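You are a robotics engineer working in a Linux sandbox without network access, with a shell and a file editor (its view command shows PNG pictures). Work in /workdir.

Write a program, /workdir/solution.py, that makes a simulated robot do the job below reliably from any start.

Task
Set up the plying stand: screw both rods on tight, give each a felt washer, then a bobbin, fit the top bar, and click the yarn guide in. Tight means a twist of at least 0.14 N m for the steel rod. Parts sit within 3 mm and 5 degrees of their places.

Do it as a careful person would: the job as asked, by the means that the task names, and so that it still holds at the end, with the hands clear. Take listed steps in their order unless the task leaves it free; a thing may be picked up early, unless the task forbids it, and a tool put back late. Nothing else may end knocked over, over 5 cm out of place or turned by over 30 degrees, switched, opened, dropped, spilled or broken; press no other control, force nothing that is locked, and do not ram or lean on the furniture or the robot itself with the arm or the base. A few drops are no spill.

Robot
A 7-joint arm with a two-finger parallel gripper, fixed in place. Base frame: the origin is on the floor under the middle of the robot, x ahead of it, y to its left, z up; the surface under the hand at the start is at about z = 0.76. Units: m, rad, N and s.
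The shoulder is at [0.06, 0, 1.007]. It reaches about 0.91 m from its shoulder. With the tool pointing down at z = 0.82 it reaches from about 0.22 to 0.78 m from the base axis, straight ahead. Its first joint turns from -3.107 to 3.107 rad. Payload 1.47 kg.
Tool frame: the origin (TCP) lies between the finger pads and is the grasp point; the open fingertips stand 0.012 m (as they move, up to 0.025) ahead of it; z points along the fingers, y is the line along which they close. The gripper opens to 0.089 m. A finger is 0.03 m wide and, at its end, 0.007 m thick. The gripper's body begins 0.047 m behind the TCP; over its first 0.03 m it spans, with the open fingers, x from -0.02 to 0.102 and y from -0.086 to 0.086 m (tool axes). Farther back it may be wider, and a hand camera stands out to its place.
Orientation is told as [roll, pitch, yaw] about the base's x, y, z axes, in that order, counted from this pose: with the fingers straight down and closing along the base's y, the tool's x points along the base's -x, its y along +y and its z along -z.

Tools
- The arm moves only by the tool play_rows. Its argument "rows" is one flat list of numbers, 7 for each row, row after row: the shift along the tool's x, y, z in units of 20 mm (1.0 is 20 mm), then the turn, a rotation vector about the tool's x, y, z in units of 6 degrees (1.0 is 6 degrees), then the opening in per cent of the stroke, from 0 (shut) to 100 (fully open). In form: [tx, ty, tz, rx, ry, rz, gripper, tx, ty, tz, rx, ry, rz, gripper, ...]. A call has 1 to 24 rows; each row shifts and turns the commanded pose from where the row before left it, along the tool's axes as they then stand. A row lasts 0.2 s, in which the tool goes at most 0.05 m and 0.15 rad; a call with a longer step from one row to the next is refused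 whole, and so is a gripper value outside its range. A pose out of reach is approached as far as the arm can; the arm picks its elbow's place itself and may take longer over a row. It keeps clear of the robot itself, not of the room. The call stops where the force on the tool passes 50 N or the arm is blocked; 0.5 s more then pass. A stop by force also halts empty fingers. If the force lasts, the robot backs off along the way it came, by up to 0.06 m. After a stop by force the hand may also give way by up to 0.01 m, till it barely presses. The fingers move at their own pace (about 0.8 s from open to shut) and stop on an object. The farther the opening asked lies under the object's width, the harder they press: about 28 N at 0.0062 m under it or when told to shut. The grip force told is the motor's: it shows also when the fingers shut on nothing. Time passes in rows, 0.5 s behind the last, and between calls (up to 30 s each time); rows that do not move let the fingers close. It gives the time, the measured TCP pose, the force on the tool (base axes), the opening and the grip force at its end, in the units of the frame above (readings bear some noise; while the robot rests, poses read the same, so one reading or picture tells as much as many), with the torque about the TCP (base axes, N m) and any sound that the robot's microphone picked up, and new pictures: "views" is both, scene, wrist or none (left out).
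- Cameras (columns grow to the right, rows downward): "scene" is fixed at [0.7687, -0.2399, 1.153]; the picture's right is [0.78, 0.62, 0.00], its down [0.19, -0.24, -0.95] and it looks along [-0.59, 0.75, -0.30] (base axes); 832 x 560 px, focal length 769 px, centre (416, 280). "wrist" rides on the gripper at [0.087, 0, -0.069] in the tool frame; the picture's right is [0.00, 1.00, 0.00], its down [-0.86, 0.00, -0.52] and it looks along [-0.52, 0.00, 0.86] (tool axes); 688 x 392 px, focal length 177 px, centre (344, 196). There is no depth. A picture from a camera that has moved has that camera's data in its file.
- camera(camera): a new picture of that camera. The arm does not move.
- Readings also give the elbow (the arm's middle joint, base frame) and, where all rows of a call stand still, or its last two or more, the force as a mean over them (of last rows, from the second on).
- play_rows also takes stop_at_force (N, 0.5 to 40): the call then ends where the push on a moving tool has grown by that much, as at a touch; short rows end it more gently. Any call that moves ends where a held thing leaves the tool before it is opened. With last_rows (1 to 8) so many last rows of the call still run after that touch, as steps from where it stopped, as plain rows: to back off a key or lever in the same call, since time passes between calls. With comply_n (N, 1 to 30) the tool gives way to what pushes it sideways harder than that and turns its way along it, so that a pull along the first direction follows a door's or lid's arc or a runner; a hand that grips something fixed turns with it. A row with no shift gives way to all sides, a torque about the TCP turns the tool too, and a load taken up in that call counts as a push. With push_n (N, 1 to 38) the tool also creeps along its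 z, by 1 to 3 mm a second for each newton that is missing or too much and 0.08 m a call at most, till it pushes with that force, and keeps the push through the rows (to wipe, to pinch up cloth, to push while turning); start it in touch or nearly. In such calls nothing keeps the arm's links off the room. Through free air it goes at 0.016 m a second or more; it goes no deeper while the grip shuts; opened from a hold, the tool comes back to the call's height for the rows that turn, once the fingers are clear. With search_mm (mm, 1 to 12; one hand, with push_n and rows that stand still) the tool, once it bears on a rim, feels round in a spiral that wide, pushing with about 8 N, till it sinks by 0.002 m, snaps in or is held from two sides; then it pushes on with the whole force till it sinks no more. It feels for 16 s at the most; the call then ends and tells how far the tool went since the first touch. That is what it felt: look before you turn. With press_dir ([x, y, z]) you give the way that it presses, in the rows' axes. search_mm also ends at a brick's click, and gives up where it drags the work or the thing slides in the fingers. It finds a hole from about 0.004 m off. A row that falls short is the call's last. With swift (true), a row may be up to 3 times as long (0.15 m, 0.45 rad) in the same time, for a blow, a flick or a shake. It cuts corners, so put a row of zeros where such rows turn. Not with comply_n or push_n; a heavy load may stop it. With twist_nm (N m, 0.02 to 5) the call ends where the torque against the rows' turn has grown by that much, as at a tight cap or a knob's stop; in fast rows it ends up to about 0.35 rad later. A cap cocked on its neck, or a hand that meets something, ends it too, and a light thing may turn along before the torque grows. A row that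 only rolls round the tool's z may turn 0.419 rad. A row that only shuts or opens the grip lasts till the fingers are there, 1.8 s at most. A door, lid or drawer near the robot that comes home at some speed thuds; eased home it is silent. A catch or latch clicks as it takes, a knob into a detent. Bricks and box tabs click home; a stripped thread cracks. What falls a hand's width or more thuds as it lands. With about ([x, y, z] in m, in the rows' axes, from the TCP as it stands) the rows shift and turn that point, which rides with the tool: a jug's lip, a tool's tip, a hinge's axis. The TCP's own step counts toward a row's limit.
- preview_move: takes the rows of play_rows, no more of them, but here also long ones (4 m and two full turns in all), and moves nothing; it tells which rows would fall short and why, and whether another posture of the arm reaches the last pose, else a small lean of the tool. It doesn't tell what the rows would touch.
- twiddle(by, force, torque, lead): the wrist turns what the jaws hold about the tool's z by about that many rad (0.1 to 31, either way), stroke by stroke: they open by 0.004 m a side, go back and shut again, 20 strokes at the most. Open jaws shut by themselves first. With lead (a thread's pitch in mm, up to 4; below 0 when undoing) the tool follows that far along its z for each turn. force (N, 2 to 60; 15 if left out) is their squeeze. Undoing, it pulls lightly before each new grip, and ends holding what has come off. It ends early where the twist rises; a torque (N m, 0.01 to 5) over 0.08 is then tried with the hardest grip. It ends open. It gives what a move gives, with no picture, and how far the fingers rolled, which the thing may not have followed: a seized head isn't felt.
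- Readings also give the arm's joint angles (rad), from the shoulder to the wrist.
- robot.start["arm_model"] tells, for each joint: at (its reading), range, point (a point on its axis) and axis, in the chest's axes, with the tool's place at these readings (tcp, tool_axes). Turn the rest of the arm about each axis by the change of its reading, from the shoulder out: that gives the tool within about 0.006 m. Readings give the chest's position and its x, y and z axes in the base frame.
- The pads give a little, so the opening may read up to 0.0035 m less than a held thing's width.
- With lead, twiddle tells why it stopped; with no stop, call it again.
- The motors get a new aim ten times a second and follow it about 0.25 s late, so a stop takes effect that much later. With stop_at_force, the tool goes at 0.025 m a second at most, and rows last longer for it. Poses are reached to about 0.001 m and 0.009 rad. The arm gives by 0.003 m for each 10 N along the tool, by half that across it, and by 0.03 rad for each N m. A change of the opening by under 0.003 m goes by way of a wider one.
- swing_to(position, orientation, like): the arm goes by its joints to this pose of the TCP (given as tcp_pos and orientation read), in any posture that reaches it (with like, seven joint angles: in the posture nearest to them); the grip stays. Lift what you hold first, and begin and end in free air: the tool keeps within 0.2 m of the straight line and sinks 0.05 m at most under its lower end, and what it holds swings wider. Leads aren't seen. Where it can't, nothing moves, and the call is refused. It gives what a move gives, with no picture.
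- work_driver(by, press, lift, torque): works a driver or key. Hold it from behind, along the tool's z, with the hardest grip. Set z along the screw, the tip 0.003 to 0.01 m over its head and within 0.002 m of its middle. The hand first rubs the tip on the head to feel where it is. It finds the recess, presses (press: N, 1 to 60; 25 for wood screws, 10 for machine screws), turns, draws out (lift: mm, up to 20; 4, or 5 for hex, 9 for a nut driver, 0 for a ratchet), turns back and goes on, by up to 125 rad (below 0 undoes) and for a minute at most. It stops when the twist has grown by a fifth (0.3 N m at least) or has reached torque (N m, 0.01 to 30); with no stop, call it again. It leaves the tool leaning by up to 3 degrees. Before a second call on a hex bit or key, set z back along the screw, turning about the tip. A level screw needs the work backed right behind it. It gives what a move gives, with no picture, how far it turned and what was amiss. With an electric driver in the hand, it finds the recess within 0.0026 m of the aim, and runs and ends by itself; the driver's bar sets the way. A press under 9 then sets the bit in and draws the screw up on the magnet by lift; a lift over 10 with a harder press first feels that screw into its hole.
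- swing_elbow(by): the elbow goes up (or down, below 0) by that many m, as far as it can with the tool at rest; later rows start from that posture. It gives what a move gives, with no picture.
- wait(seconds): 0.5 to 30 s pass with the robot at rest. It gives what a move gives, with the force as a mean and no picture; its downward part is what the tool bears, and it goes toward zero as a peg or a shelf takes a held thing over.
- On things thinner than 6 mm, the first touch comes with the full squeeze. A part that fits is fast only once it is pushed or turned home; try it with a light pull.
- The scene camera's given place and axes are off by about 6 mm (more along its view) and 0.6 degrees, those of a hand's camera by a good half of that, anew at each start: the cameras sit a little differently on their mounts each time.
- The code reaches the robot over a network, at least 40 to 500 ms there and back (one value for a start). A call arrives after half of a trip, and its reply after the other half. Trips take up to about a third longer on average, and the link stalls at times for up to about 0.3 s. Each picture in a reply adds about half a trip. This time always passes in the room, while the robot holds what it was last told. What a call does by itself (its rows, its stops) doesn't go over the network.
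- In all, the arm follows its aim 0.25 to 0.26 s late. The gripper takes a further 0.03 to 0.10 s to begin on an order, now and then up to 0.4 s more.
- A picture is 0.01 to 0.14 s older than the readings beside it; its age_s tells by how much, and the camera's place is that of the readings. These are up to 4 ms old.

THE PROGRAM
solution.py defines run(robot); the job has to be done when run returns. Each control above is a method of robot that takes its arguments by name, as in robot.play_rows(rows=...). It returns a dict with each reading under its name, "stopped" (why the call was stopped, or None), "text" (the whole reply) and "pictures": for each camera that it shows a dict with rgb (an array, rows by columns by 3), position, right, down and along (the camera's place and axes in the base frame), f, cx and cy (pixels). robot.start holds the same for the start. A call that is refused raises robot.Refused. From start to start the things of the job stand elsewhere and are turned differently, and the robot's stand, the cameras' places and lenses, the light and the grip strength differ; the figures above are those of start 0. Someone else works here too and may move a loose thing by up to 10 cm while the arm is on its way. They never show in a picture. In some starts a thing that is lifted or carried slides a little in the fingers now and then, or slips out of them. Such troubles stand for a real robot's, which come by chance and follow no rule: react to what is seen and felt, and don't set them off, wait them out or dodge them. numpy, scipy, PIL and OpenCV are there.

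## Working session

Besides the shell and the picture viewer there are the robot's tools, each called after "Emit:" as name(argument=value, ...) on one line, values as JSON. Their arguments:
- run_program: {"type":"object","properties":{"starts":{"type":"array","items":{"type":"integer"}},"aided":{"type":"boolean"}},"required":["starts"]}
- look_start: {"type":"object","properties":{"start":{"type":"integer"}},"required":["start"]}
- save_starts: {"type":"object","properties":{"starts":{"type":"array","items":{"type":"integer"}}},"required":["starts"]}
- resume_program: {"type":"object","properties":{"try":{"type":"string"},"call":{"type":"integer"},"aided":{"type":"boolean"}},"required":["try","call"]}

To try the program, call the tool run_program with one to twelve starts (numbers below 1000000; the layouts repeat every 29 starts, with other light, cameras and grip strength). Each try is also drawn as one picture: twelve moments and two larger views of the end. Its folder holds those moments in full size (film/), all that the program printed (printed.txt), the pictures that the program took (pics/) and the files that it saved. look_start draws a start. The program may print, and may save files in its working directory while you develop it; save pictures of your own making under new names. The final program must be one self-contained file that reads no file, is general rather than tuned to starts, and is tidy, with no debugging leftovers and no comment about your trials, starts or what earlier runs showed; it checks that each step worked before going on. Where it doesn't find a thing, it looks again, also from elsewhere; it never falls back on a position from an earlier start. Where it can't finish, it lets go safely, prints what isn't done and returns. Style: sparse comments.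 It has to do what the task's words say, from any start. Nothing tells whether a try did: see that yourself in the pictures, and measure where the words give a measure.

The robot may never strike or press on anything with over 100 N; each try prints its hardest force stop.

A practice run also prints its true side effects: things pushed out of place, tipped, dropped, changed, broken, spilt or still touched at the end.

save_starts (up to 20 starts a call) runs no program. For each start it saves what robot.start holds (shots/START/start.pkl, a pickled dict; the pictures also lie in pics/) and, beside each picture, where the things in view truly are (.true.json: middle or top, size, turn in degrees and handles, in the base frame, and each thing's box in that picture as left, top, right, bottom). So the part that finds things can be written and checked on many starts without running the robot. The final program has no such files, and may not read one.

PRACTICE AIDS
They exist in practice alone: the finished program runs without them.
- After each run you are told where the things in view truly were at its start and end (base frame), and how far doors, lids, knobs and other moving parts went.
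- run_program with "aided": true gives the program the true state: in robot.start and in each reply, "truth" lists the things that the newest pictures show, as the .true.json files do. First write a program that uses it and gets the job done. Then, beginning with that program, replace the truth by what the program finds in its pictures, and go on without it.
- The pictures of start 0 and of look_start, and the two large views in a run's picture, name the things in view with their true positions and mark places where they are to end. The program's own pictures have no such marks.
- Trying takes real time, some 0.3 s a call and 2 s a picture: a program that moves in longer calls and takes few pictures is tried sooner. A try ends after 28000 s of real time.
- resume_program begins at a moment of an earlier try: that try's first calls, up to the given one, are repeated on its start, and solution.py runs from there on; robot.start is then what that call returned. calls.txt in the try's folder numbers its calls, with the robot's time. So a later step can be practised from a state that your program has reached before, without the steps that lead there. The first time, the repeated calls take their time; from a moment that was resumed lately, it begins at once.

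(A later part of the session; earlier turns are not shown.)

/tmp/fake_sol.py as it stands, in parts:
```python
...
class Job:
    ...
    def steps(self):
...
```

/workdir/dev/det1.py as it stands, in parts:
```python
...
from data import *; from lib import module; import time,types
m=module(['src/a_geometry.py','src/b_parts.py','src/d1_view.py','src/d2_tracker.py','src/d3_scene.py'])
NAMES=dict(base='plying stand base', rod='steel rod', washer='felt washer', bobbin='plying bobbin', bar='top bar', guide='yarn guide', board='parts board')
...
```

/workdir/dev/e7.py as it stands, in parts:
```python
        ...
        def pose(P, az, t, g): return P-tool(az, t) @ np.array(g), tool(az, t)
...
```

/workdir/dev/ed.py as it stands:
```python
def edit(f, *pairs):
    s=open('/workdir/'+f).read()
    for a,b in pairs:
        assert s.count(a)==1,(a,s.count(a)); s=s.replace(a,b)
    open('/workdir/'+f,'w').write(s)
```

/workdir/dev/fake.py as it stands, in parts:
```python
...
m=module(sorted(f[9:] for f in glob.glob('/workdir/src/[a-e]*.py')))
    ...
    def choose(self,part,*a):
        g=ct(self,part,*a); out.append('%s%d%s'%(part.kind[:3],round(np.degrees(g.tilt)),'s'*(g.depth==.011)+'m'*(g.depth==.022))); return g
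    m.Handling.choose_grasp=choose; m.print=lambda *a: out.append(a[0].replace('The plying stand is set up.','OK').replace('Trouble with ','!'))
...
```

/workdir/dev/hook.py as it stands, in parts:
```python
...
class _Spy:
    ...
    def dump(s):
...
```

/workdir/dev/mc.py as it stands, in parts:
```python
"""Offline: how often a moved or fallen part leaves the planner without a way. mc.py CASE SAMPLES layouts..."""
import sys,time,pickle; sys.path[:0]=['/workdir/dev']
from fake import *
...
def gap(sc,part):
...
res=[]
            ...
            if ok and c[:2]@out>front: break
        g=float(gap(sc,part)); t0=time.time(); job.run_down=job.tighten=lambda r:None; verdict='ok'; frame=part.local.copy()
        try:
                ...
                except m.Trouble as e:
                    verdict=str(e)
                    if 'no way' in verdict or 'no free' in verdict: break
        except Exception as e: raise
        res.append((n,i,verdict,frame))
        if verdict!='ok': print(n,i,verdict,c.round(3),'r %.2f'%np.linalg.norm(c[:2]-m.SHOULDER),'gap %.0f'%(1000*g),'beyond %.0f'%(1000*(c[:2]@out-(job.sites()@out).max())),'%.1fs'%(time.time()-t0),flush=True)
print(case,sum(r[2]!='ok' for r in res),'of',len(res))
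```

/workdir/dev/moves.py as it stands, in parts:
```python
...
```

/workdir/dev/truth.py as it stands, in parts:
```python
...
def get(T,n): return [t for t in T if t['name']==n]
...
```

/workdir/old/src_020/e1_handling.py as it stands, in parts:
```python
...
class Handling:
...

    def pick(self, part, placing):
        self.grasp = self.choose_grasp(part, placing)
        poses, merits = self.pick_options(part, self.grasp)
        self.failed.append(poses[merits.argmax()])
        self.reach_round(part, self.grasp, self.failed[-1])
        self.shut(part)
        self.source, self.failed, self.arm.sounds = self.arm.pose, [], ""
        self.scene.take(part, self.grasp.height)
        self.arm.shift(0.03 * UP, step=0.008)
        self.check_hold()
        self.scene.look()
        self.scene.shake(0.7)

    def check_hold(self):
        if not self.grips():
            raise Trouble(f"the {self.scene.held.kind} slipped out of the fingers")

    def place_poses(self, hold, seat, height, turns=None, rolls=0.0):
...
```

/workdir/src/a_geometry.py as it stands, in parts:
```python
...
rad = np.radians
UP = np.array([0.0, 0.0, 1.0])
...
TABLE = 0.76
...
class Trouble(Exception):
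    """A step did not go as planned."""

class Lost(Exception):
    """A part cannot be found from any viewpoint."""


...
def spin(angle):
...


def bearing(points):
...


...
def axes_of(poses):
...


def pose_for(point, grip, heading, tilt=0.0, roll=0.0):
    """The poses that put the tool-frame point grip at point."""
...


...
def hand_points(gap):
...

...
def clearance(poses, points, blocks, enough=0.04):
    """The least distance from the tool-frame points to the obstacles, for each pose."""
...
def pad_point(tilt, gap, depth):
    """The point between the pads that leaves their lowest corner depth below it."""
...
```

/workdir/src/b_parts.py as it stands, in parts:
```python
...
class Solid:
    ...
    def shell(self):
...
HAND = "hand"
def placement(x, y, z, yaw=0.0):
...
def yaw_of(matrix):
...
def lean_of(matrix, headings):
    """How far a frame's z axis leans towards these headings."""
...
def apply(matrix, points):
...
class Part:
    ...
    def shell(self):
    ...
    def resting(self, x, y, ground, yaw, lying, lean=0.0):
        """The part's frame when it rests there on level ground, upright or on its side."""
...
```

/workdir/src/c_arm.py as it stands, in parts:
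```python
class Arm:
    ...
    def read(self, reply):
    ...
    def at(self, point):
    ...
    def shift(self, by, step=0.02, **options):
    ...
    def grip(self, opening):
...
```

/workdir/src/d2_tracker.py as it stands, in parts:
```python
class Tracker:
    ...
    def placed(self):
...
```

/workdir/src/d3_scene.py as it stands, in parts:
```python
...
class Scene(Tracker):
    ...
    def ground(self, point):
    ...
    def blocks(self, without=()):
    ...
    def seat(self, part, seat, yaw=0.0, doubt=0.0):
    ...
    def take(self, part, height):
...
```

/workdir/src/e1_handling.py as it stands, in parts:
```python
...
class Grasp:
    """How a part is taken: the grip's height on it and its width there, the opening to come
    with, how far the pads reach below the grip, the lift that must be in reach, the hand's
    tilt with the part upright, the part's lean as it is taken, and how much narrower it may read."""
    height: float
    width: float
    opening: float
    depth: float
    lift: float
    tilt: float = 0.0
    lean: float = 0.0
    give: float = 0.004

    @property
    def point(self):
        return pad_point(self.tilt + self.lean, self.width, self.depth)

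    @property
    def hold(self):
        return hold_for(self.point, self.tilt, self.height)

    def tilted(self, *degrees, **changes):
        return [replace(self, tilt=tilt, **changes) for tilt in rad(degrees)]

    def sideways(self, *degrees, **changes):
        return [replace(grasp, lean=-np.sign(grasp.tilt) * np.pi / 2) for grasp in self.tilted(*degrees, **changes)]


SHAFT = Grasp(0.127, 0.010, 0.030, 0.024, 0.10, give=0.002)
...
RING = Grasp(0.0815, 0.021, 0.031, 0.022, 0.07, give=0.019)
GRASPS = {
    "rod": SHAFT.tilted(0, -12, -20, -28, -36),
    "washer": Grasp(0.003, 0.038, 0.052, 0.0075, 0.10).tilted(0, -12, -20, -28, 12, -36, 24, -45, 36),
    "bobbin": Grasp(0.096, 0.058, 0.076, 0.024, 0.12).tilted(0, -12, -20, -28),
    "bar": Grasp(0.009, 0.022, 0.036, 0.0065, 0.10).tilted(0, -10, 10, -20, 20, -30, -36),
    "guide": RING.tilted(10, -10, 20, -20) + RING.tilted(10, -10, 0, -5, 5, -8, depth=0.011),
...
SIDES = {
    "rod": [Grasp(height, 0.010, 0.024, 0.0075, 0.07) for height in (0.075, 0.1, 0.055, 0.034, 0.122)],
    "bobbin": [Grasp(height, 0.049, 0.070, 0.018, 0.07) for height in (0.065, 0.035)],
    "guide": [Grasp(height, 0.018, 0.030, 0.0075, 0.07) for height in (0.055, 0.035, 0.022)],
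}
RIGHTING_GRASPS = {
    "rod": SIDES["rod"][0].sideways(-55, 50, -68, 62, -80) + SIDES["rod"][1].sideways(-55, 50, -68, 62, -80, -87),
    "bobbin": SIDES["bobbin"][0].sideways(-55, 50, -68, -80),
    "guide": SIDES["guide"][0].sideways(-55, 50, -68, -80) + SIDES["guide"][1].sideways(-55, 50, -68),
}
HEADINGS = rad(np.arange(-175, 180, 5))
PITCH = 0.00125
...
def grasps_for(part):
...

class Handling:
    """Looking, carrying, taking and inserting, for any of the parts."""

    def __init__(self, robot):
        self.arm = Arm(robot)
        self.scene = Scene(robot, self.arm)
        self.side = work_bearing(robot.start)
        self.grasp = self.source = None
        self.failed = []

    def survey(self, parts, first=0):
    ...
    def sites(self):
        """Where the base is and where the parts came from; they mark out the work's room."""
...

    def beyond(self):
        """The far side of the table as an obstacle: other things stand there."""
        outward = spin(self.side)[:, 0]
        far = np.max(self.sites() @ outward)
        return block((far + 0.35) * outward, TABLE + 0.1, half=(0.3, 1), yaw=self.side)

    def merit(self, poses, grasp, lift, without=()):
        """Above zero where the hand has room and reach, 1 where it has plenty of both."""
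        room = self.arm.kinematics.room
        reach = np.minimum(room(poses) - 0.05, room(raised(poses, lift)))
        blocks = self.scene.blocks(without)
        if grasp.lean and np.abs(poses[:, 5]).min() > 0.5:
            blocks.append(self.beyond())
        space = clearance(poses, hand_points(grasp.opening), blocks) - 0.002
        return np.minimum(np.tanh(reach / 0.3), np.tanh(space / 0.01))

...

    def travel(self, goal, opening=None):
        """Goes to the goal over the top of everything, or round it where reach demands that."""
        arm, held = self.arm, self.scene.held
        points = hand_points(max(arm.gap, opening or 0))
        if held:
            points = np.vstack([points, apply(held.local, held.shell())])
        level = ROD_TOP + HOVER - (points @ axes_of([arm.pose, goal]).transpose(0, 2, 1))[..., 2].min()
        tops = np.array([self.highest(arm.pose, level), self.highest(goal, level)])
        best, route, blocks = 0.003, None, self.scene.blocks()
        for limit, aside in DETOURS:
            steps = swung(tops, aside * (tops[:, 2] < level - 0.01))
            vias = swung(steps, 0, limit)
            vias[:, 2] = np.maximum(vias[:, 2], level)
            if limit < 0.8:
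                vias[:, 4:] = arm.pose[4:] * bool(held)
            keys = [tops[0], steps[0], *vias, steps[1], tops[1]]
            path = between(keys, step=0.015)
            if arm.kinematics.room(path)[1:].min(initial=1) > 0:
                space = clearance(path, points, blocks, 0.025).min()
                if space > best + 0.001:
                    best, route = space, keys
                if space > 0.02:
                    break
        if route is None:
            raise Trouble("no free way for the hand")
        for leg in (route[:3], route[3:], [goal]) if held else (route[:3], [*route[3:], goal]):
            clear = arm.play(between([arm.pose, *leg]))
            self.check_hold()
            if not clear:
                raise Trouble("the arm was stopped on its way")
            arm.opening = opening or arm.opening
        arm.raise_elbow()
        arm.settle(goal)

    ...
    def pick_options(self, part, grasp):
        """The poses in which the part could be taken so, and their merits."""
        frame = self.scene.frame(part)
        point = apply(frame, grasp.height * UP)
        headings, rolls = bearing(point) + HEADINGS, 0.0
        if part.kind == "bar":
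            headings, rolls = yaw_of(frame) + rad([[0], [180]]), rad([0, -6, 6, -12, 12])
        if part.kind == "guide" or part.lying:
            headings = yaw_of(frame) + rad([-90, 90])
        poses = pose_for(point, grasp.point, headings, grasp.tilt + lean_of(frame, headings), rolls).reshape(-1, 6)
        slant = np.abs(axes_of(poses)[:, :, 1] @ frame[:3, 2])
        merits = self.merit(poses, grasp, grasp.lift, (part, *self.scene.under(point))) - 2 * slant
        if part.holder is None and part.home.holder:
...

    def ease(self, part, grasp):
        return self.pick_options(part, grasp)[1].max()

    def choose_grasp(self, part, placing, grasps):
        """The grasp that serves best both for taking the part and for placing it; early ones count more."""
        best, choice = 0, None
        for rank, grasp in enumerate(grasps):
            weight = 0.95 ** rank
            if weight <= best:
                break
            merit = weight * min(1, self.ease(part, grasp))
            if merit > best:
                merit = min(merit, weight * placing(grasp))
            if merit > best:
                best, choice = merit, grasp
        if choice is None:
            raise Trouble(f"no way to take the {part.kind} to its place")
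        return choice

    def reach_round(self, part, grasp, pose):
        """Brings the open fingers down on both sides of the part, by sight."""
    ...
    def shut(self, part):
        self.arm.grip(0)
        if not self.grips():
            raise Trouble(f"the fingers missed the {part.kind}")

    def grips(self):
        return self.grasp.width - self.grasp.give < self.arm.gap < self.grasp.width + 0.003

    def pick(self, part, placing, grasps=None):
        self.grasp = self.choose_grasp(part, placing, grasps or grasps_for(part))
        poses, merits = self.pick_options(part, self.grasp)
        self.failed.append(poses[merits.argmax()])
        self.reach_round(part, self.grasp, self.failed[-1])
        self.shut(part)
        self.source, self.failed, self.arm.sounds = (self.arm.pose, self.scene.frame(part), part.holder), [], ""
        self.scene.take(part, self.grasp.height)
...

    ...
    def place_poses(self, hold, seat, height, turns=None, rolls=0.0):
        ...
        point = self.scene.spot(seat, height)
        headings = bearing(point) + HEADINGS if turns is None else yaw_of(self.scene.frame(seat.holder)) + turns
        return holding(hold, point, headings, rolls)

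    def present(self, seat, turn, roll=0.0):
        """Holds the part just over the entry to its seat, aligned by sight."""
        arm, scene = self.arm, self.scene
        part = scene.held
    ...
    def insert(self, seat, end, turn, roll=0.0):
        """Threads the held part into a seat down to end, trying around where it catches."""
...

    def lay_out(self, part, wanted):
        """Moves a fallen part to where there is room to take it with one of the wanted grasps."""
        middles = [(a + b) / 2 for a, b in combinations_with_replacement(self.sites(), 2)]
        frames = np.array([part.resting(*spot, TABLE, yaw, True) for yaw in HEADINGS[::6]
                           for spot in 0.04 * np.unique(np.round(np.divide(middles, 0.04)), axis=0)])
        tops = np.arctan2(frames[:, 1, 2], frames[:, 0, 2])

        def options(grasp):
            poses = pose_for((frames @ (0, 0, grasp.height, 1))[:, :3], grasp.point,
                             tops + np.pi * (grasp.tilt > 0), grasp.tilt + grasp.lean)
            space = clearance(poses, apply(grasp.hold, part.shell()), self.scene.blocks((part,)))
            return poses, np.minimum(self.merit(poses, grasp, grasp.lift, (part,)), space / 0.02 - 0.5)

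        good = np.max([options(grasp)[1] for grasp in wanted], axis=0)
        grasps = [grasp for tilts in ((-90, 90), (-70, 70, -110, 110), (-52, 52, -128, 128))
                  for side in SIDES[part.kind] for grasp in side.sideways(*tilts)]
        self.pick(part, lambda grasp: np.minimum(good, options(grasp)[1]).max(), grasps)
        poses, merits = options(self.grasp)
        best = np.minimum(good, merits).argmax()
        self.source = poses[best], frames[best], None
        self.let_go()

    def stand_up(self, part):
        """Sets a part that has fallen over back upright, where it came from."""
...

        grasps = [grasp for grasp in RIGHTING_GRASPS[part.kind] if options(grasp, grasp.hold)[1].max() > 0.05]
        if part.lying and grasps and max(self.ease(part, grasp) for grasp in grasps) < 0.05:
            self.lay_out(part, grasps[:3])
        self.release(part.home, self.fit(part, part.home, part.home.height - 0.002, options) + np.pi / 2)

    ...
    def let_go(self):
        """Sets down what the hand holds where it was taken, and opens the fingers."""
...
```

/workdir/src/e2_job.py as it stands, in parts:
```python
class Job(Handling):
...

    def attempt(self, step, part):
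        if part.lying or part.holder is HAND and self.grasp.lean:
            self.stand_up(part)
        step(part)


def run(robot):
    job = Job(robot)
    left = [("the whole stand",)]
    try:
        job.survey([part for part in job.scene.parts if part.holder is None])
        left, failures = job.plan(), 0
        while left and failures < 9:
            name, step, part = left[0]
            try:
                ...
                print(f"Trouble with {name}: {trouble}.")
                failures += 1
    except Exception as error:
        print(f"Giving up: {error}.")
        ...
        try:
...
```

```bash
cd /workdir && export OMP_NUM_THREADS=1; time (timeout 560 python3 dev/mc.py fell-bar 6 $(seq 0 28) > /tmp/a.txt 2>&1 & timeout 560 python3 dev/mc.py fell-bobbin 4 $(seq 0 28) > /tmp/b.txt 2>&1; wait); cat /tmp/a.txt /tmp/b.txt
```

```text
0 6 no way to take the bar to its place [0.28  0.547 0.767] r 0.59 gap 0 beyond -184 0.5s
1 6 no way to take the bar to its place [0.363 0.425 0.767] r 0.52 gap 0 beyond -100 0.3s
2 6 no way to take the bar to its place [0.257 0.539 0.767] r 0.57 gap 9 beyond -156 0.3s
2 6 no way to take the bar to its place [0.27  0.538 0.767] r 0.58 gap 0 beyond -149 0.3s
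3 6 no way to take the bar to its place [0.228 0.938 0.767] r 0.95 gap 200 beyond 108 0.3s
6 6 no way to take the bar to its place [0.377 0.536 0.767] r 0.62 gap 1 beyond -100 0.3s
8 6 no way to take the bar to its place [0.285 0.481 0.767] r 0.53 gap 1 beyond -119 0.3s
11 6 no way to take the bar to its place [0.49  0.429 0.767] r 0.61 gap 3 beyond -126 0.3s
13 6 no way to take the bar to its place [0.544 0.812 0.767] r 0.94 gap 200 beyond 133 0.3s
13 6 no way to take the bar to its place [0.61  0.587 0.767] r 0.80 gap 51 beyond -3 0.2s
14 6 no way to take the bar to its place [0.378 0.357 0.767] r 0.48 gap 6 beyond -105 0.3s
17 6 no way to take the bar to its place [0.61  0.569 0.767] r 0.79 gap 165 beyond 88 0.3s
19 6 no way to take the bar to its place [0.36  0.578 0.767] r 0.65 gap 1 beyond -23 0.3s
19 6 no way to take the bar to its place [0.35  0.564 0.767] r 0.63 gap 7 beyond -40 0.3s
fell-bar 14 of 174
0 5 no way to take the bobbin to its place [0.458 0.727 0.789] r 0.83 gap 146 beyond 69 2.8s
1 4 no way to take the bobbin to its place [0.458 0.323 0.789] r 0.51 gap 1 beyond -96 2.2s
2 4 no way to take the bobbin to its place [0.325 0.741 0.789] r 0.79 gap 102 beyond 41 2.9s
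2 4 no way to take the bobbin to its place [0.331 0.543 0.789] r 0.61 gap 0 beyond -106 2.8s
3 4 no way to take the bobbin to its place [0.328 0.573 0.789] r 0.63 gap 2 beyond -122 2.2s
10 4 no way to take the bobbin to its place [0.403 0.517 0.789] r 0.62 gap 13 beyond -93 1.8s
11 4 no way to take the bobbin to its place [0.406 0.546 0.789] r 0.65 gap 0 beyond -112 2.1s
11 4 no way to take the bobbin to its place [0.36  0.581 0.789] r 0.65 gap 1 beyond -123 2.2s
12 5 no way to take the bobbin to its place [0.425 0.627 0.789] r 0.73 gap 97 beyond 48 2.0s
14 4 no way to take the bobbin to its place [0.321 0.211 0.789] r 0.34 gap 9 beyond -242 2.1s
14 4 no way to take the bobbin to its place [0.308 0.273 0.789] r 0.37 gap 0 beyond -213 2.3s
15 4 no way to take the bobbin to its place [0.365 0.527 0.789] r 0.61 gap 2 beyond -118 2.2s
18 5 no way to take the bobbin to its place [0.352 0.822 0.789] r 0.87 gap 98 beyond 85 2.5s
19 4 no way to take the bobbin to its place [0.446 0.236 0.789] r 0.45 gap 2 beyond -167 2.6s
19 5 no way to take the bobbin to its place [0.402 0.366 0.789] r 0.50 gap 9 beyond -121 2.8s
20 5 no way to take the bobbin to its place [0.36  0.557 0.789] r 0.63 gap 0 beyond 6 2.6s
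21 5 no way to take the bobbin to its place [0.539 0.443 0.789] r 0.65 gap 1 beyond -103 2.5s
21 4 no free way for the hand [0.445 0.391 0.789] r 0.55 gap 35 beyond -212 3.9s
22 5 no way to take the bobbin to its place [0.292 0.366 0.789] r 0.43 gap 0 beyond -170 2.6s
22 4 no way to take the bobbin to its place [0.395 0.665 0.789] r 0.74 gap 83 beyond 118 2.6s
22 4 no way to take the bobbin to its place [0.494 0.611 0.789] r 0.75 gap 53 beyond 147 2.6s
25 4 no way to take the bobbin to its place [0.595 0.552 0.789] r 0.77 gap 66 beyond 43 2.9s
27 5 no way to take the bobbin to its place [0.452 0.411 0.789] r 0.57 gap 2 beyond -93 5.3s
27 4 no way to take the bobbin to its place [0.416 0.678 0.789] r 0.77 gap 49 beyond 56 5.0s
28 5 no way to take the bobbin to its place [0.408 0.673 0.789] r 0.76 gap 91 beyond 55 5.4s
fell-bobbin 25 of 116
real	7m32.480s
user	11m0.512s
sys	0m3.399s
```

```bash
cd /workdir && export OMP_NUM_THREADS=1; for d in $(grep -l "has been moved\|not where it was" runs/0[12]*/printed.txt runs/033*/printed.txt | xargs -n1 dirname); do [ -f $d/log.pkl ] && python3 dev/moves.py $(basename $d) 2>&1 | cut -c1-330; done; df -h /workdir | tail -1
```

```text
012_start7 ['335 fit_bar>pick>travel plying stand base [  0.405   0.324 142.   ] -> [   0.421    0.414 -154.   ]', '335 fit_bar>pick>travel top bar [  0.447   0.519 168.   ] -> [  0.447   0.523 173.   ]', '336 fit_bar>pick>travel plying stand base [   0.421    0.414 -154.   ] -> [  0.488   0.441 -97.   ]', '336 fit_bar>pick>trav
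013_start27 ['269 fit_bobbin>fit_round>pick>travel plying bobbin [   0.568    0.42  -173.   ] -> [   0.632    0.425 -173.   ]'] ['guide:[ 1.6  1.6 -1. ] tilt 3', 'guide:[1.  1.5 0.5] tilt 4', 'guide:[-0.   1.  -0.1] tilt 4', 'guide:[-0.6  1.2  0. ] tilt 4', 'guide:[-0.2  1.4 -0.1] tilt 4', 'guide:[-0.5  1.6 -0. ] tilt 4', 'guide
017_start59 ['101 drop>travel>p2 top bar [  0.367   0.573 125.   ] -> [  0.398   0.415 139.   ]'] []
017_start67 ['97 drop>travel>p2 plying bobbin [0.319 0.28  7.   ] -> [  0.238   0.349 -22.   ]', '98 drop>travel plying bobbin [  0.238   0.349 -22.   ] -> [  0.267   0.337 -22.   ]', '109 pick>reach_round>travel top bar [  0.131   0.545 -42.   ] -> [  0.118   0.569 -42.   ]', '110 pick>reach_round>travel>settle>swing top bar [ 
017_start72 ['79 pick>shift plying bobbin [  0.331   0.509 -25.   ] -> [  0.29    0.358 -44.   ]'] []
017_start78 ['81 drop>travel>p2 plying bobbin [   0.303    0.609 -100.   ] -> [ 0.111  0.159 87.   ]', '82 drop>travel plying bobbin [ 0.111  0.159 87.   ] -> [ 0.114  0.164 87.   ]', '92 pick>reach_round>travel top bar [ 0.24   0.489 83.   ] -> [ 0.211  0.532 85.   ]', '93 pick>reach_round>travel>settle>swing top bar [ 0.211  0
019_start89 ['121 fit>insert>present>travel>p2 plying bobbin [  0.412   0.574 135.   ] -> [  0.409   0.485 -15.   ]', '122 insert>present>travel>p2>rest plying bobbin [  0.409   0.485 -15.   ] -> [  0.426   0.482 -36.   ]'] []
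019_start92 ['133 <lambda>>pick>reach_round>travel>p2 plying bobbin [  0.297   0.574 -78.   ] -> [  0.279   0.63  -77.   ]', '134 pick>reach_round>travel>settle>swing plying bobbin [  0.279   0.63  -77.   ] -> [  0.271   0.656 -76.   ]', '155 attempt><lambda>>present>travel>p2 plying bobbin [  0.271   0.656 -76.   ] -> [  0.307 
020_start132 ['351 fit_round>fit>pick>reach_round>travel plying bobbin [  0.375   0.526 148.   ] -> [   0.194    0.634 -131.   ]', '352 pick>reach_round>travel>settle>swing plying bobbin [   0.194    0.634 -131.   ] -> [   0.194    0.642 -131.   ]'] []
020_start134 ['228 fit_round>fit>pick>reach_round>travel plying bobbin [   0.379    0.695 -170.   ] -> [ 0.269  0.54  30.   ]', '229 pick>reach_round>travel>settle>swing plying bobbin [ 0.269  0.54  30.   ] -> [ 0.249  0.47  31.   ]'] []
020_start136 ['283 fit_bar>fit>pick>reach_round>travel top bar [ 0.24   0.489 83.   ] -> [ 0.25   0.435 85.   ]', '284 pick>reach_round>travel>settle>swing top bar [ 0.25   0.435 85.   ] -> [ 0.251  0.428 85.   ]'] []
020_start137 ['306 fit_bar>fit>pick>reach_round>travel top bar [  0.26    0.569 -47.   ] -> [  0.272   0.594 -45.   ]', '307 pick>reach_round>travel>settle>swing top bar [  0.272   0.594 -45.   ] -> [  0.293   0.633 -42.   ]'] []
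023_start148 ['349 fit_round>fit>pick>reach_round>travel plying bobbin [  0.301   0.52  160.   ] -> [  0.257   0.526 -76.   ]'] []
023_start149 ['306 fit_round>fit>pick>reach_round>travel plying bobbin [   0.469    0.534 -127.   ] -> [   0.525    0.553 -127.   ]', '307 fit>pick>reach_round>travel>raise_elbow plying bobbin [   0.525    0.553 -127.   ] -> [   0.535    0.556 -127.   ]', '353 attempt>fit_bar>fit>pick>look top bar [   0.233    0.589 -149.   ] ->
024_start155 ['256 fit_round>fit>pick>reach_round>travel plying bobbin [ 0.33   0.521 42.   ] -> [  0.24    0.597 163.   ]', '257 pick>reach_round>travel>settle>swing plying bobbin [  0.24    0.597 163.   ] -> [  0.257   0.589 164.   ]'] []
025_start177 ['121 fit>pick>reach_round>travel>p2 plying bobbin [  0.301   0.52  160.   ] -> [  0.316   0.54  160.   ]', '122 pick>reach_round>travel>settle>swing plying bobbin [  0.316   0.54  160.   ] -> [  0.346   0.58  161.   ]', '144 fit>insert>present>travel>p2 plying bobbin [  0.346   0.58  161.   ] -> [  0.388   0.58  17
025_start181 ['193 fit>insert>present>travel>p2 plying bobbin [ 0.289  0.577 -7.   ] -> [   0.257    0.423 -128.   ]', '220 lay_out>let_go>descend>shift>p2 plying bobbin [   0.257    0.423 -128.   ] -> [ 0.56  0.36 35.  ]', '250 fit>pick>reach_round>travel>p2 plying bobbin [ 0.56  0.36 35.  ] -> [  0.269   0.47  174.   ]', '251 
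025_start183 ['378 fit>insert>present>travel>p2 plying bobbin [0.319 0.281 7.   ] -> [ 0.259  0.354 97.   ]', '390 fit>pick>reach_round>travel>p2 plying bobbin [ 0.259  0.354 97.   ] -> [ 0.218  0.419 91.   ]'] []
025_start188 ['187 fit>insert>present>travel>p2 plying bobbin [  0.331   0.509 -25.   ] -> [   0.334    0.326 -105.   ]'] []
026_start201 ['321 fit_bar>fit>pick>reach_round>travel top bar [  0.231   0.537 -49.   ] -> [  0.207   0.553 -49.   ]', '322 fit>pick>reach_round>travel>raise_elbow top bar [  0.207   0.553 -49.   ] -> [  0.149   0.59  -50.   ]'] []
026_start203 [] []
026_start211 ['630 fit_bar>fit>pick>reach_round>travel top bar [ 1.02e-01  5.48e-01 -1.66e+02] -> [ 1.39e-01  5.01e-01 -1.62e+02]', '631 fit>pick>reach_round>travel>raise_elbow top bar [ 1.39e-01  5.01e-01 -1.62e+02] -> [ 1.42e-01  4.97e-01 -1.62e+02]'] []
028_start203 ['300 fit_bar>fit>pick>reach_round>travel top bar [   0.225    0.605 -135.   ] -> [   0.279    0.586 -134.   ]', '320 attempt>fit_bar>fit>pick>shift top bar [   0.279    0.586 -134.   ] -> [   0.271    0.595 -142.   ]'] []
028_start38 ['430 fit_round>fit>pick>reach_round>travel plying bobbin [0.319 0.281 7.   ] -> [ 0.308  0.325 12.   ]', '431 fit>pick>reach_round>travel>raise_elbow plying bobbin [ 0.308  0.325 12.   ] -> [ 0.307  0.33  13.   ]', '450 fit_bobbin>fit_round>fit>pick>shift plying bobbin [ 0.307  0.33  13.   ] -> [ 0.326  0.332 20.   
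033_start220 ['288 fit_bar>fit>pick>reach_round>travel top bar [  0.543   0.511 -51.   ] -> [  0.512   0.474 -49.   ]', '289 fit>pick>reach_round>travel>raise_elbow top bar [  0.512   0.474 -49.   ] -> [  0.496   0.456 -49.   ]'] []
/dev/vda        252G  9.2G   72G  12% /
```

```bash
cd /workdir && cat > /tmp/e.py <<'E'
import sys; sys.path.insert(0,'/workdir/dev')
from ed import edit
edit('src/a_geometry.py',
('''class Lost(Exception):''','''class Cramped(Trouble):
    """The hand has no room or reach for a part."""


class Lost(Exception):'''))
edit('src/e1_handling.py',
('''    tilt with the part upright, the part's lean as it is taken, and how much narrower it may read."""''',
'''    tilt with the part upright, the part's lean as it is taken, how much narrower it may read,
    how far from the middle the grip is, and the degrees by which the hand may roll."""'''),
('''    give: float = 0.004

    @property
    def point(self):
        return pad_point(self.tilt + self.lean, self.width, self.depth)
''','''    give: float = 0.004
    along: float = 0.0
    rolls: tuple = (0,)

    @property
    def point(self):
        ahead = axes_of([0, 0, 0, 0, 0, self.tilt])[0]
        return pad_point(self.tilt + self.lean, self.width, self.depth) - self.along * ahead
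'''),
('''GRASPS = {
    "rod": SHAFT''','''FLANGE = Grasp(0.096, 0.058, 0.076, 0.024, 0.12)
FLANKS = Grasp(0.009, 0.022, 0.036, 0.0065, 0.10, rolls=(0, -6, 6, -12, 12))
GRASPS = {
    "rod": SHAFT'''),
('Grasp(0.096, 0.058, 0.076, 0.024, 0.12).tilted(0, -12','FLANGE.tilted(0, -12'),
('Grasp(0.009, 0.022, 0.036, 0.0065, 0.10).tilted(0, -10','FLANKS.tilted(0, -10'),
('''    "bobbin": [Grasp(height, 0.049, 0.070, 0.018, 0.07) for height in (0.065, 0.035)],
''','''    "bobbin": [Grasp(height, 0.049, 0.070, 0.018, 0.07) for height in (0.065, 0.035)]
    + [Grasp(height, 0.049, opening, depth, 0.07, rolls=rolls) for height in (0.065, 0.035)
       for opening, depth, rolls in ((0.06, 0.009, (0, -12, 12)), (0.089, 0.012, (-30, 30)))],
'''),
('''HEADINGS = rad(''','''SPARE_GRASPS = {
    "washer": GRASPS["washer"],
    "bobbin": FLANGE.tilted(0, -20, 20, -36, 36, -52, lift=0.06),
    "bar": [grasp for along in (0, 0.03, -0.03, 0.06, -0.06)
            for grasp in FLANKS.tilted(0, -20, 20, -36, 36, -52, along=along, lift=0.06)],
}
HEADINGS = rad('''),
('''

class Handling:''','''

def spare_grasps_for(part):
    """Grasps that are good enough to move a loose part to a better spot."""
    if part.lying:
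        return [grasp for tilts in ((-90, 90), (-70, 70, -110, 110), (-52, 52, -128, 128))
                for side in SIDES[part.kind] for grasp in side.sideways(*tilts)]
    return SPARE_GRASPS.get(part.kind) or GRASPS[part.kind]


class Handling:'''),
('''    def beyond(self):
        """The far side of the table as an obstacle: other things stand there."""
        outward = spin(self.side)[:, 0]
        far = np.max(self.sites() @ outward)
''','''    def beyond(self, poses):
        """The far side of the table as an obstacle: other things stand there."""
        outward = spin(self.side)[:, 0]
        far = np.max(np.vstack([self.sites(), poses[:, :2]]) @ outward)
'''),
('blocks.append(self.beyond())','blocks.append(self.beyond(poses))'),
('''        headings, rolls = bearing(point) + HEADINGS, 0.0
        if part.kind == "bar":
            headings, rolls = yaw_of(frame) + rad([[0], [180]]), rad([0, -6, 6, -12, 12])
        if part.kind == "guide" or part.lying:
            headings = yaw_of(frame) + rad([-90, 90])
        poses = pose_for(point, grasp.point, headings, grasp.tilt + lean_of(frame, headings), rolls).reshape(-1, 6)
''','''        headings = bearing(point) + HEADINGS
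        if part.kind in ("bar", "guide") or part.lying:
            headings = yaw_of(frame) + rad([0, 180] if part.kind == "bar" else [-90, 90])
        tilts = grasp.tilt + lean_of(frame, headings)
        poses = pose_for(point, grasp.point, headings, tilts, rad(grasp.rolls)[:, None]).reshape(-1, 6)
'''),
('''    def ease(self, part, grasp):
        return self.pick_options(part, grasp)[1].max()

    def choose_grasp(self, part, placing, grasps):
        """The grasp that serves best both for taking the part and for placing it; early ones count more."""
        best, choice = 0, None
''','''    def choose_grasp(self, part, placing, grasps, best=0.0):
        """The grasp that serves best both for taking the part and for placing it; early ones count more."""
        choice = None
'''),
('''            weight = 0.95 ** rank
''','''            weight = 0.95 ** min(rank, rank ** 0.5 + 6)
'''),
('self.ease(part, grasp))\n            if merit > best:\n                merit = min','self.pick_options(part, grasp)[1].max())\n            if merit > best:\n                merit = min'),
('''        if choice is None:
            raise Trouble(f"no way to take the {part.kind} to its place")
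        return choice
''','''        return choice
'''),
('''    def pick(self, part, placing, grasps=None):
        self.grasp = self.choose_grasp(part, placing, grasps or grasps_for(part))
        poses, merits = self.pick_options(part, self.grasp)
        self.failed.append(poses[merits.argmax()])
        self.reach_round(part, self.grasp, self.failed[-1])
        self.shut(part)
''','''    def pick(self, part, placing):
        """Takes the part so that it can be placed, after moving it to a better spot if need be."""
        grasps = grasps_for(part)
        grasp = self.choose_grasp(part, placing, grasps, 0.04 * (part.holder is None))
        if not grasp and part.holder is None:
            self.lay_out(part, [grasp for grasp in grasps if placing(grasp) > 0.05][:3])
        self.lift(part, grasp or self.choose_grasp(part, placing, grasps))

    def lift(self, part, grasp):
        if not grasp:
            raise Cramped(f"no way to take the {part.kind} to its place")
        self.grasp = grasp
        poses, merits = self.pick_options(part, grasp)
        self.failed.append(poses[merits.argmax()])
        self.reach_round(part, grasp, self.failed[-1])
        self.shut(part)
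'''),
('''        self.arm.grip(0)
        if not self.grips():
''','''        self.arm.grip(0)
        if part.kind == "bar" and not self.grips() and abs(self.arm.gap - part.height) < 0.002:
            self.turn_flat(part)
            raise Trouble("the bar stood on its edge")
        if not self.grips():
'''),
('''    def lay_out(self, part, wanted):
        """Moves a fallen part to where there is room to take it with one of the wanted grasps."""
        middles = [(a + b) / 2 for a, b in combinations_with_replacement(self.sites(), 2)]
        frames = np.array([part.resting(*spot, TABLE, yaw, True) for yaw in HEADINGS[::6]
                           for spot in 0.04 * np.unique(np.round(np.divide(middles, 0.04)), axis=0)])
        tops = np.arctan2(frames[:, 1, 2], frames[:, 0, 2])

        def options(grasp):
            poses = pose_for((frames @ (0, 0, grasp.height, 1))[:, :3], grasp.point,
                             tops + np.pi * (grasp.tilt > 0), grasp.tilt + grasp.lean)
            space = clearance(poses, apply(grasp.hold, part.shell()), self.scene.blocks((part,)))
            return poses, np.minimum(self.merit(poses, grasp, grasp.lift, (part,)), space / 0.02 - 0.5)

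        good = np.max([options(grasp)[1] for grasp in wanted], axis=0)
        grasps = [grasp for tilts in ((-90, 90), (-70, 70, -110, 110), (-52, 52, -128, 128))
                  for side in SIDES[part.kind] for grasp in side.sideways(*tilts)]
        self.pick(part, lambda grasp: np.minimum(good, options(grasp)[1]).max(), grasps)
        poses, merits = options(self.grasp)
        best = np.minimum(good, merits).argmax()
        self.source = poses[best], frames[best], None
        self.let_go()
''','''    def spots(self, part):
        """Frames in which the part could rest between the sites of the work."""
        middles = [(a + b) / 2 for a, b in combinations_with_replacement(self.sites(), 2)]
        return np.array([part.resting(*spot, TABLE, yaw, part.lying) for yaw in HEADINGS[::6]
                         for spot in 0.04 * np.unique(np.round(np.divide(middles, 0.04)), axis=0)])

    def rest_options(self, part, frames, grasp, roll=0.0):
        """The poses in which the part, taken so, rests in these frames, and their merits."""
        x, y = frames[:, :2, 2 if grasp.lean else 0].T
        poses = pose_for((frames @ (0, 0, grasp.height, 1))[:, :3], grasp.point,
                         np.arctan2(y, x) + np.pi * (grasp.lean < 0), grasp.tilt + grasp.lean, roll)
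        space = clearance(poses, apply(grasp.hold, part.shell()), self.scene.blocks((part,)))
        return poses, np.minimum(self.merit(poses, grasp, grasp.lift, (part,)), space / 0.02 - 0.5)

    def set_down(self, frames, good, roll=0.0):
        """Lets go of the held part in the best of these frames."""
        poses, merits = self.rest_options(self.scene.held, frames, self.grasp, roll)
        best = np.minimum(good, merits).argmax()
        self.source = poses[best], frames[best], None
        self.let_go()

    def lay_out(self, part, wanted):
        """Moves a loose part to where there is room to take it with one of the wanted grasps."""
        frames = self.spots(part)
        good = np.max([self.rest_options(part, frames, grasp)[1] for grasp in wanted] or 0, axis=0)

        def placing(grasp):
            return np.minimum(good, self.rest_options(part, frames, grasp)[1]).max()

        self.lift(part, self.choose_grasp(part, placing, spare_grasps_for(part)))
        self.set_down(frames, good)

    def turn_flat(self, bar):
        """Takes a bar that stands on its edge by the top, and tips it over in a free spot."""
        arm, scene = self.arm, self.scene
        self.grasp = grasp = replace(self.grasp, height=0.018, width=bar.height, opening=0.024, depth=0.004)
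        arm.grip(grasp.opening)
        arm.shift((scene.ground(arm.pose[:3]) + grasp.height - arm.at(grasp.point)[2]) * UP)
        self.shut(bar)
        frames, self.source = self.spots(bar), (arm.pose, bar.local, None)
        scene.take(bar, grasp.height)
        self.set_down(frames - placement(0, 0, 0.005) + np.eye(4), self.rest_options(bar, frames, FLANKS)[1], rad(46))
        arm.shift(-0.03 * arm.axes[:, 2])
'''),
('''        grasps = [grasp for grasp in RIGHTING_GRASPS[part.kind] if options(grasp, grasp.hold)[1].max() > 0.05]
        if part.lying and grasps and max(self.ease(part, grasp) for grasp in grasps) < 0.05:
            self.lay_out(part, grasps[:3])
''',''),
)
edit('src/e2_job.py',
('''    def attempt(self, step, part):
        if part.lying or part.holder is HAND and self.grasp.lean:
            self.stand_up(part)
        step(part)
''','''    def attempt(self, step, part):
        if part.lying or part.holder is HAND and self.grasp.lean:
            self.stand_up(part)
        step(part)


def twin_first(steps):
    """The steps with a cramped part's twin taking its turn, since that may be what is in the way."""
    if len(steps) < 2 or steps[0][0] != steps[1][0]:
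        return steps
    part, twin = steps[0][2], steps[1][2]
    part.goal, twin.goal = twin.goal, part.goal
    return [steps[1], steps[0], *steps[2:]]
'''),
('''                failures += 1
''','''                left, failures = twin_first(left) if isinstance(trouble, Cramped) else left, failures + 1
'''))
E
python3 /tmp/e.py && python3 - <<'E'
import re
s=open('/workdir/dev/mc.py').read()
s=s.replace("""                    if 'no way' in verdict or 'no free' in verdict: break
""","""                    if 'no way' in verdict and i in (0,2,4) and steps[i+1][2].holder is not sc.base:
                        tw=m.twin_first(steps[i:])[0][2]; sc.seat(tw,tw.goal); continue
                    if 'no way' in verdict or 'no free' in verdict: break
""")
s=s.replace("print(case,sum","pickle.dump(res,open('/tmp/mc_%s.pkl'%case,'wb'))\nprint(case,sum")
open('/workdir/dev/mc.py','w').write(s)
s=open('/workdir/dev/fake.py').read()
s=s.replace("g=ct(self,part,*a); out.append(","g=ct(self,part,*a); out.append('NONE' if not g else ")
open('/workdir/dev/fake.py','w').write(s)
E
export OMP_NUM_THREADS=1; time (timeout 570 python3 dev/mc.py fell-bar 6 $(seq 0 28) > /tmp/a.txt 2>&1 & timeout 570 python3 dev/mc.py fell-bobbin 4 $(seq 0 28) > /tmp/b.txt 2>&1; wait); cat /tmp/a.txt /tmp/b.txt
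```

```text
3 6 no way to take the bar to its place [0.228 0.938 0.767] r 0.95 gap 200 beyond 108 3.2s
11 6 no way to take the bar to its place [0.49  0.429 0.767] r 0.61 gap 3 beyond -126 3.8s
13 6 no way to take the bar to its place [0.544 0.812 0.767] r 0.94 gap 200 beyond 133 3.7s
14 6 no way to take the bar to its place [0.378 0.357 0.767] r 0.48 gap 6 beyond -105 3.5s
fell-bar 4 of 174
18 5 no way to take the bobbin to its place [0.352 0.822 0.789] r 0.87 gap 98 beyond 85 4.5s
21 4 no free way for the hand [0.445 0.391 0.789] r 0.55 gap 35 beyond -212 6.4s
real	9m30.030s
user	15m6.219s
sys	0m4.134s
```

```bash
cd /workdir && python3 - <<'E'
import sys; sys.path.insert(0,'/workdir/dev')
from ed import edit
edit('src/e1_handling.py',('0.95 ** min(rank, rank ** 0.5 + 6)','max(0.95, 1 - 0.6 / len(grasps)) ** rank'))
s=open('/workdir/dev/mc.py').read()
s=s.replace("                    verdict=str(e)\n","                    verdict=str(e)\n                    if 'no free' in verdict: import traceback; print([f.name for f in traceback.extract_tb(e.__traceback__)],job.arm.pose.round(2),e.__traceback__ and list(traceback.walk_tb(e.__traceback__))[-1][0].f_locals['tops'].round(2),job.grasp)\n")
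open('/workdir/dev/mc.py','w').write(s)
E
export OMP_NUM_THREADS=1; time ( (timeout 570 python3 dev/mc.py fell-bobbin 4 21 22 25 27 28; timeout 400 python3 dev/mc.py fell-washer 3 $(seq 0 28)) > /tmp/a.txt 2>&1 & timeout 570 python3 dev/mc.py fell-rod 3 $(seq 0 28) > /tmp/b.txt 2>&1; wait); cat /tmp/a.txt /tmp/b.txt
```

```text
fell-bobbin 0 of 20
10 3 no way to take the washer to its place [0.521 0.368 0.763] r 0.59 gap 0 beyond -122 7.4s
11 2 no way to take the washer to its place [0.661 0.414 0.763] r 0.73 gap 1 beyond -6 15.1s
18 2 no way to take the washer to its place [0.501 0.42  0.763] r 0.61 gap 4 beyond -145 11.3s
22 3 no way to take the washer to its place [0.423 0.346 0.763] r 0.50 gap 0 beyond -94 7.5s
['<module>', 'attempt', 'fit_washer', 'fit_round', 'fit', 'insert', 'present', 'travel'] [ 0.58  0.3   0.82 -0.64  0.   -0.79] [[ 0.58  0.3   1.01 -0.64  0.   -0.79]
 [ 0.45  0.28  1.01  1.96  0.   -0.79]] Grasp(height=0.003, width=0.038, opening=0.052, depth=0.0025, lift=0.1, tilt=np.float64(-0.7853981633974483), lean=0.0, give=0.004, along=0.0, rolls=(0,))
23 3 no free way for the hand [0.597 0.289 0.763] r 0.61 gap 0 beyond -44 3.1s
['<module>', 'attempt', 'fit_washer', 'fit_round', 'fit', 'insert', 'present', 'travel'] [ 0.46  0.25  0.82  1.01  0.   -0.79] [[ 0.46  0.25  1.01  1.01  0.   -0.79]
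 [ 0.38  0.39  1.01 -0.37  0.   -0.79]] Grasp(height=0.003, width=0.038, opening=0.052, depth=0.0025, lift=0.1, tilt=np.float64(-0.7853981633974483), lean=0.0, give=0.004, along=0.0, rolls=(0,))
25 2 no free way for the hand [0.472 0.266 0.763] r 0.49 gap 2 beyond -252 3.2s
fell-washer 6 of 87
3 0 no way to take the rod to its place [0.536 0.478 0.769] r 0.67 gap 1 beyond -71 16.3s
3 0 no way to take the rod to its place [0.624 0.614 0.769] r 0.83 gap 45 beyond 91 19.7s
4 1 no way to take the rod to its place [0.546 0.28  0.769] r 0.56 gap 2 beyond -90 9.7s
6 0 no way to take the rod to its place [0.597 0.42  0.769] r 0.68 gap 13 beyond -31 18.1s
6 0 no way to take the rod to its place [0.736 0.395 0.769] r 0.78 gap 4 beyond 48 16.6s
10 1 no way to take the rod to its place [0.748 0.462 0.769] r 0.83 gap 10 beyond 101 10.4s
10 1 no way to take the rod to its place [0.697 0.32  0.769] r 0.71 gap 2 beyond -38 11.9s
11 0 no way to take the rod to its place [0.825 0.44  0.769] r 0.88 gap 105 beyond 134 15.8s
11 0 no way to take the rod to its place [0.704 0.467 0.769] r 0.80 gap 40 beyond 60 15.4s
11 0 no way to take the rod to its place [0.676 0.457 0.769] r 0.77 gap 9 beyond 33 13.5s
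12 1 no way to take the rod to its place [0.6   0.375 0.769] r 0.66 gap 0 beyond 0 7.9s
14 0 no way to take the rod to its place [0.377 0.191 0.769] r 0.37 gap 5 beyond -211 12.6s
17 0 no way to take the rod to its place [0.641 0.3   0.769] r 0.65 gap 2 beyond -47 12.3s
real	9m30.046s
user	16m43.096s
sys	0m6.340s
```

```bash
cd /workdir && cat > /tmp/e.py <<'E'
import sys; sys.path.insert(0,'/workdir/dev')
from ed import edit
edit('src/e1_handling.py',
('''    def travel(self, goal, opening=None):
        """Goes to the goal over the top of everything, or round it where reach demands that."""
        arm, held = self.arm, self.scene.held
        points = hand_points(max(arm.gap, opening or 0))
        if held:
            points = np.vstack([points, apply(held.local, held.shell())])
        level =''','''    def route(self, goal, points, attitude):
        """Key poses to over the goal, above everything or round it, with this roll and tilt on detours."""
        arm = self.arm
        level ='''),
('vias[:, 4:] = arm.pose[4:] * bool(held)','vias[:, 4:] = attitude'),
('''        if route is None:
            raise Trouble("no free way for the hand")
''','''        return route

    def travel(self, goal, opening=None):
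        arm, held = self.arm, self.scene.held
        points = hand_points(max(arm.gap, opening or 0))
        if held:
            points = np.vstack([points, apply(held.local, held.shell())])
        route = held and self.route(goal, points, arm.pose[4:]) or self.route(goal, points, 0)
        if not route:
            raise Trouble("no free way for the hand")
'''),
('''    "rod": [Grasp(height, 0.010, 0.024, 0.0075, 0.07) for height in (0.075, 0.1, 0.055, 0.034, 0.122)],
''','''    "rod": [Grasp(height, 0.010, 0.024, 0.0075, 0.07) for height in (0.075, 0.1, 0.055, 0.034, 0.122)]
    + [Grasp(height, 0.010, 0.020, 0.003, 0.07, rolls=(-15, 15)) for height in (0.075, 0.034, 0.122)]
    + [Grasp(0.006, 0.025, 0.036, 0.005, 0.07, rolls=(0, -15, 15))],
'''),
('for tilts in ((-90, 90), (-70, 70, -110, 110), (-52, 52, -128, 128))','for tilts in ((-90, 90), (-70, 70, -110, 110), (-52, 52, -128, 128), (-36, 36, -144, 144))'),
)
s=open('/workdir/dev/mc.py').read()
s=s.replace("        g=float(gap(sc,part));","        if ONLY and not any(n==a and np.allclose(c[:2],b,atol=.0011) for a,b in ONLY): continue\n        g=float(gap(sc,part));")
s=s.replace("res=[]\n","res=[]\nimport os,re\nONLY=[(int(l.split()[0]),np.array(l[l.index('[')+1:l.index(']')].split()[:2],float)) for l in open(os.environ['ONLY']) if re.match(r'\\d+ \\d ',l)] if 'ONLY' in os.environ else []\n")
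open('/workdir/dev/mc.py','w').write(s)
E
python3 /tmp/e.py; cp /tmp/a.txt /tmp/washer_fail.txt; cp /tmp/b.txt /tmp/rod_fail.txt
export OMP_NUM_THREADS=1; time ( ONLY=/tmp/washer_fail.txt timeout 400 python3 dev/mc.py fell-washer 3 23 25 > /tmp/a.txt 2>&1 & ONLY=/tmp/rod_fail.txt timeout 570 python3 dev/mc.py fell-rod 3 3 4 6 10 11 12 14 17 > /tmp/b.txt 2>&1; wait); cat /tmp/a.txt /tmp/b.txt
```

```text
fell-washer 0 of 2
3 0 no way to take the rod to its place [0.536 0.478 0.769] r 0.67 gap 1 beyond -71 30.1s
3 0 no way to take the rod to its place [0.624 0.614 0.769] r 0.83 gap 45 beyond 91 27.5s
4 1 no way to take the rod to its place [0.546 0.28  0.769] r 0.56 gap 2 beyond -90 13.6s
Traceback (most recent call last):
  File "/workdir/dev/mc.py", line 36, in <module>
    try: job.attempt(step,part); verdict='ok'; break
         ~~~~~~~~~~~^^^^^^^^^^^
  File "/tmp/devsol_13122.py", line 1666, in attempt
    self.stand_up(part)
    ~~~~~~~~~~~~~^^^^^^
  File "/tmp/devsol_13122.py", line 1402, in stand_up
    self.release(part.home, self.fit(part, part.home, part.home.height - 0.002, options) + np.pi / 2)
                            ~~~~~~~~^^^^^^^^^^^^^^^^^^^^^^^^^^^^^^^^^^^^^^^^^^^^^^^^^^^^
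  File "/tmp/devsol_13122.py", line 1337, in fit
    self.pick(part, lambda grasp: options(grasp, grasp.hold)[1].max())
    ~~~~~~~~~^^^^^^^^^^^^^^^^^^^^^^^^^^^^^^^^^^^^^^^^^^^^^^^^^^^^^^^^^
  File "/tmp/devsol_13122.py", line 1243, in pick
    self.lay_out(part, [grasp for grasp in grasps if placing(grasp) > 0.05][:3])
    ~~~~~~~~~~~~^^^^^^^^^^^^^^^^^^^^^^^^^^^^^^^^^^^^^^^^^^^^^^^^^^^^^^^^^^^^^^^^
  File "/tmp/devsol_13122.py", line 1381, in lay_out
    self.lift(part, self.choose_grasp(part, placing, spare_grasps_for(part)))
    ~~~~~~~~~^^^^^^^^^^^^^^^^^^^^^^^^^^^^^^^^^^^^^^^^^^^^^^^^^^^^^^^^^^^^^^^^
  File "/tmp/devsol_13122.py", line 1252, in lift
    self.reach_round(part, grasp, self.failed[-1])
    ~~~~~~~~~~~~~~~~^^^^^^^^^^^^^^^^^^^^^^^^^^^^^^
  File "/tmp/devsol_13122.py", line 1212, in reach_round
    self.travel(raised(pose, min(grasp.lift, part.height - grasp.height + grasp.depth + 0.025)), grasp.opening)
    ~~~~~~~~~~~^^^^^^^^^^^^^^^^^^^^^^^^^^^^^^^^^^^^^^^^^^^^^^^^^^^^^^^^^^^^^^^^^^^^^^^^^^^^^^^^^^^^^^^^^^^^^^^^
  File "/tmp/devsol_13122.py", line 1153, in travel
    raise Trouble("no free way for the hand")
devsol.Trouble: no free way for the hand

During handling of the above exception, another exception occurred:

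Traceback (most recent call last):
  File "/workdir/dev/mc.py", line 39, in <module>
    if 'no free' in verdict: import traceback; print([f.name for f in traceback.extract_tb(e.__traceback__)],job.arm.pose.round(2),e.__traceback__ and list(traceback.walk_tb(e.__traceback__))[-1][0].f_locals['tops'].round(2),job.grasp)
                                                                                                                                                       ~~~~~~~~~~~~~~~~~~~~~~~~~~~~~~~~~~~~~~~~~~~~~~~~~~~~~~~~^^^^^^^^
KeyError: "local variable ''tops'' is not defined"
real	1m47.523s
user	2m9.171s
sys	0m1.619s
```

```bash
cd /workdir && python3 - <<'E'
s=open('/workdir/dev/mc.py').read()
s=s.replace("e.__traceback__ and list(traceback.walk_tb(e.__traceback__))[-1][0].f_locals['tops'].round(2),job.grasp)","list(traceback.walk_tb(e.__traceback__))[-1][0].f_locals['goal'].round(2))")
s=s.replace("        res.append((n,i","        if verdict!='ok': tiles.append(draw(job,part,frame,'%d %d'%(n,i)))\n        res.append((n,i")
s=s.replace("res=[]\n",'''res=[]; tiles=[]
import cv2
def draw(job,part,frame,label):
    im=np.full((300,300,3),255,np.uint8); part.holder,part.local=None,frame; c=m.apply(frame,part.height/2*m.UP)[:2]; R=m.spin(np.pi/2-m.bearing(c))
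    px=lambda p:((p-c)@R.T*(700,-700)+150).astype(np.int32)
    for p in job.scene.placed():
        for x,y,yaw,hx,hy,r,top in job.scene.blocks([q for q in job.scene.parts if q is not p]):
            col=(0,0,255) if p is part else (0,0,0) if top>.83 else (150,150,150)
            if hx+hy: cv2.polylines(im,[px(np.array([(a*(hx+r),b*(hy+r)) for a,b in((1,1),(1,-1),(-1,-1),(-1,1))])@m.spin(yaw).T+(x,y))],True,col,1)
            else: cv2.circle(im,tuple(px(np.array([x,y])).tolist()),int(r*700),col,1)
    cv2.putText(im,label+' r%.2f'%np.linalg.norm(c-m.SHOULDER),(3,14),0,.45,(0,0,0)); im[:,-1]=im[-1]=0; return im
''')
s+='''
if tiles:
    tiles+=[0*tiles[0]]*(-len(tiles)%4); cv2.imwrite('/workdir/v/mc_%s.png'%case,np.vstack([np.hstack(tiles[a:a+4]) for a in range(0,len(tiles),4)]))
'''
open('/workdir/dev/mc.py','w').write(s)
E
export OMP_NUM_THREADS=1; time ( timeout 570 python3 dev/mc.py fell-guide 2 $(seq 0 2 28) > /tmp/a.txt 2>&1 & ONLY=/tmp/rod_fail.txt timeout 570 python3 dev/mc.py fell-rod 3 3 4 6 10 11 12 14 17 > /tmp/b.txt 2>&1; wait); cat /tmp/a.txt /tmp/b.txt
```

```text
2 7 no way to take the guide to its place [0.402 0.331 0.769] r 0.48 gap 1 beyond -220 8.4s
2 7 no way to take the guide to its place [0.396 0.301 0.769] r 0.45 gap 1 beyond -246 8.2s
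10 7 no way to take the guide to its place [0.562 0.395 0.769] r 0.64 gap 0 beyond -75 7.2s
12 7 no way to take the guide to its place [0.542 0.353 0.769] r 0.60 gap 6 beyond -57 10.7s
16 7 no way to take the guide to its place [0.526 0.257 0.769] r 0.53 gap 2 beyond -124 8.5s
20 7 no way to take the guide to its place [0.505 0.24  0.769] r 0.51 gap 1 beyond -107 7.5s
22 7 no way to take the guide to its place [0.438 0.34  0.769] r 0.51 gap 10 beyond -89 10.8s
26 7 no way to take the guide to its place [0.543 0.374 0.769] r 0.61 gap 1 beyond -93 4.3s
fell-guide 8 of 30
3 0 no way to take the rod to its place [0.536 0.478 0.769] r 0.67 gap 1 beyond -71 25.4s
3 0 no way to take the rod to its place [0.624 0.614 0.769] r 0.83 gap 45 beyond 91 28.3s
4 1 no way to take the rod to its place [0.546 0.28  0.769] r 0.56 gap 2 beyond -90 12.3s
['<module>', 'attempt', 'stand_up', 'fit', 'pick', 'lay_out', 'lift', 'reach_round', 'travel'] [ 0.39  0.34  1.1   0.8   0.   -0.35] [ 0.65  0.46  0.87 -2.44 -0.26  0.41]
6 0 no free way for the hand [0.597 0.42  0.769] r 0.68 gap 13 beyond -31 15.6s
10 1 no way to take the rod to its place [0.748 0.462 0.769] r 0.83 gap 10 beyond 101 29.4s
10 1 no way to take the rod to its place [0.697 0.32  0.769] r 0.71 gap 2 beyond -38 41.9s
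11 0 no way to take the rod to its place [0.825 0.44  0.769] r 0.88 gap 105 beyond 134 20.6s
fell-rod 7 of 13
real	5m13.103s
user	9m34.321s
sys	0m5.666s
```

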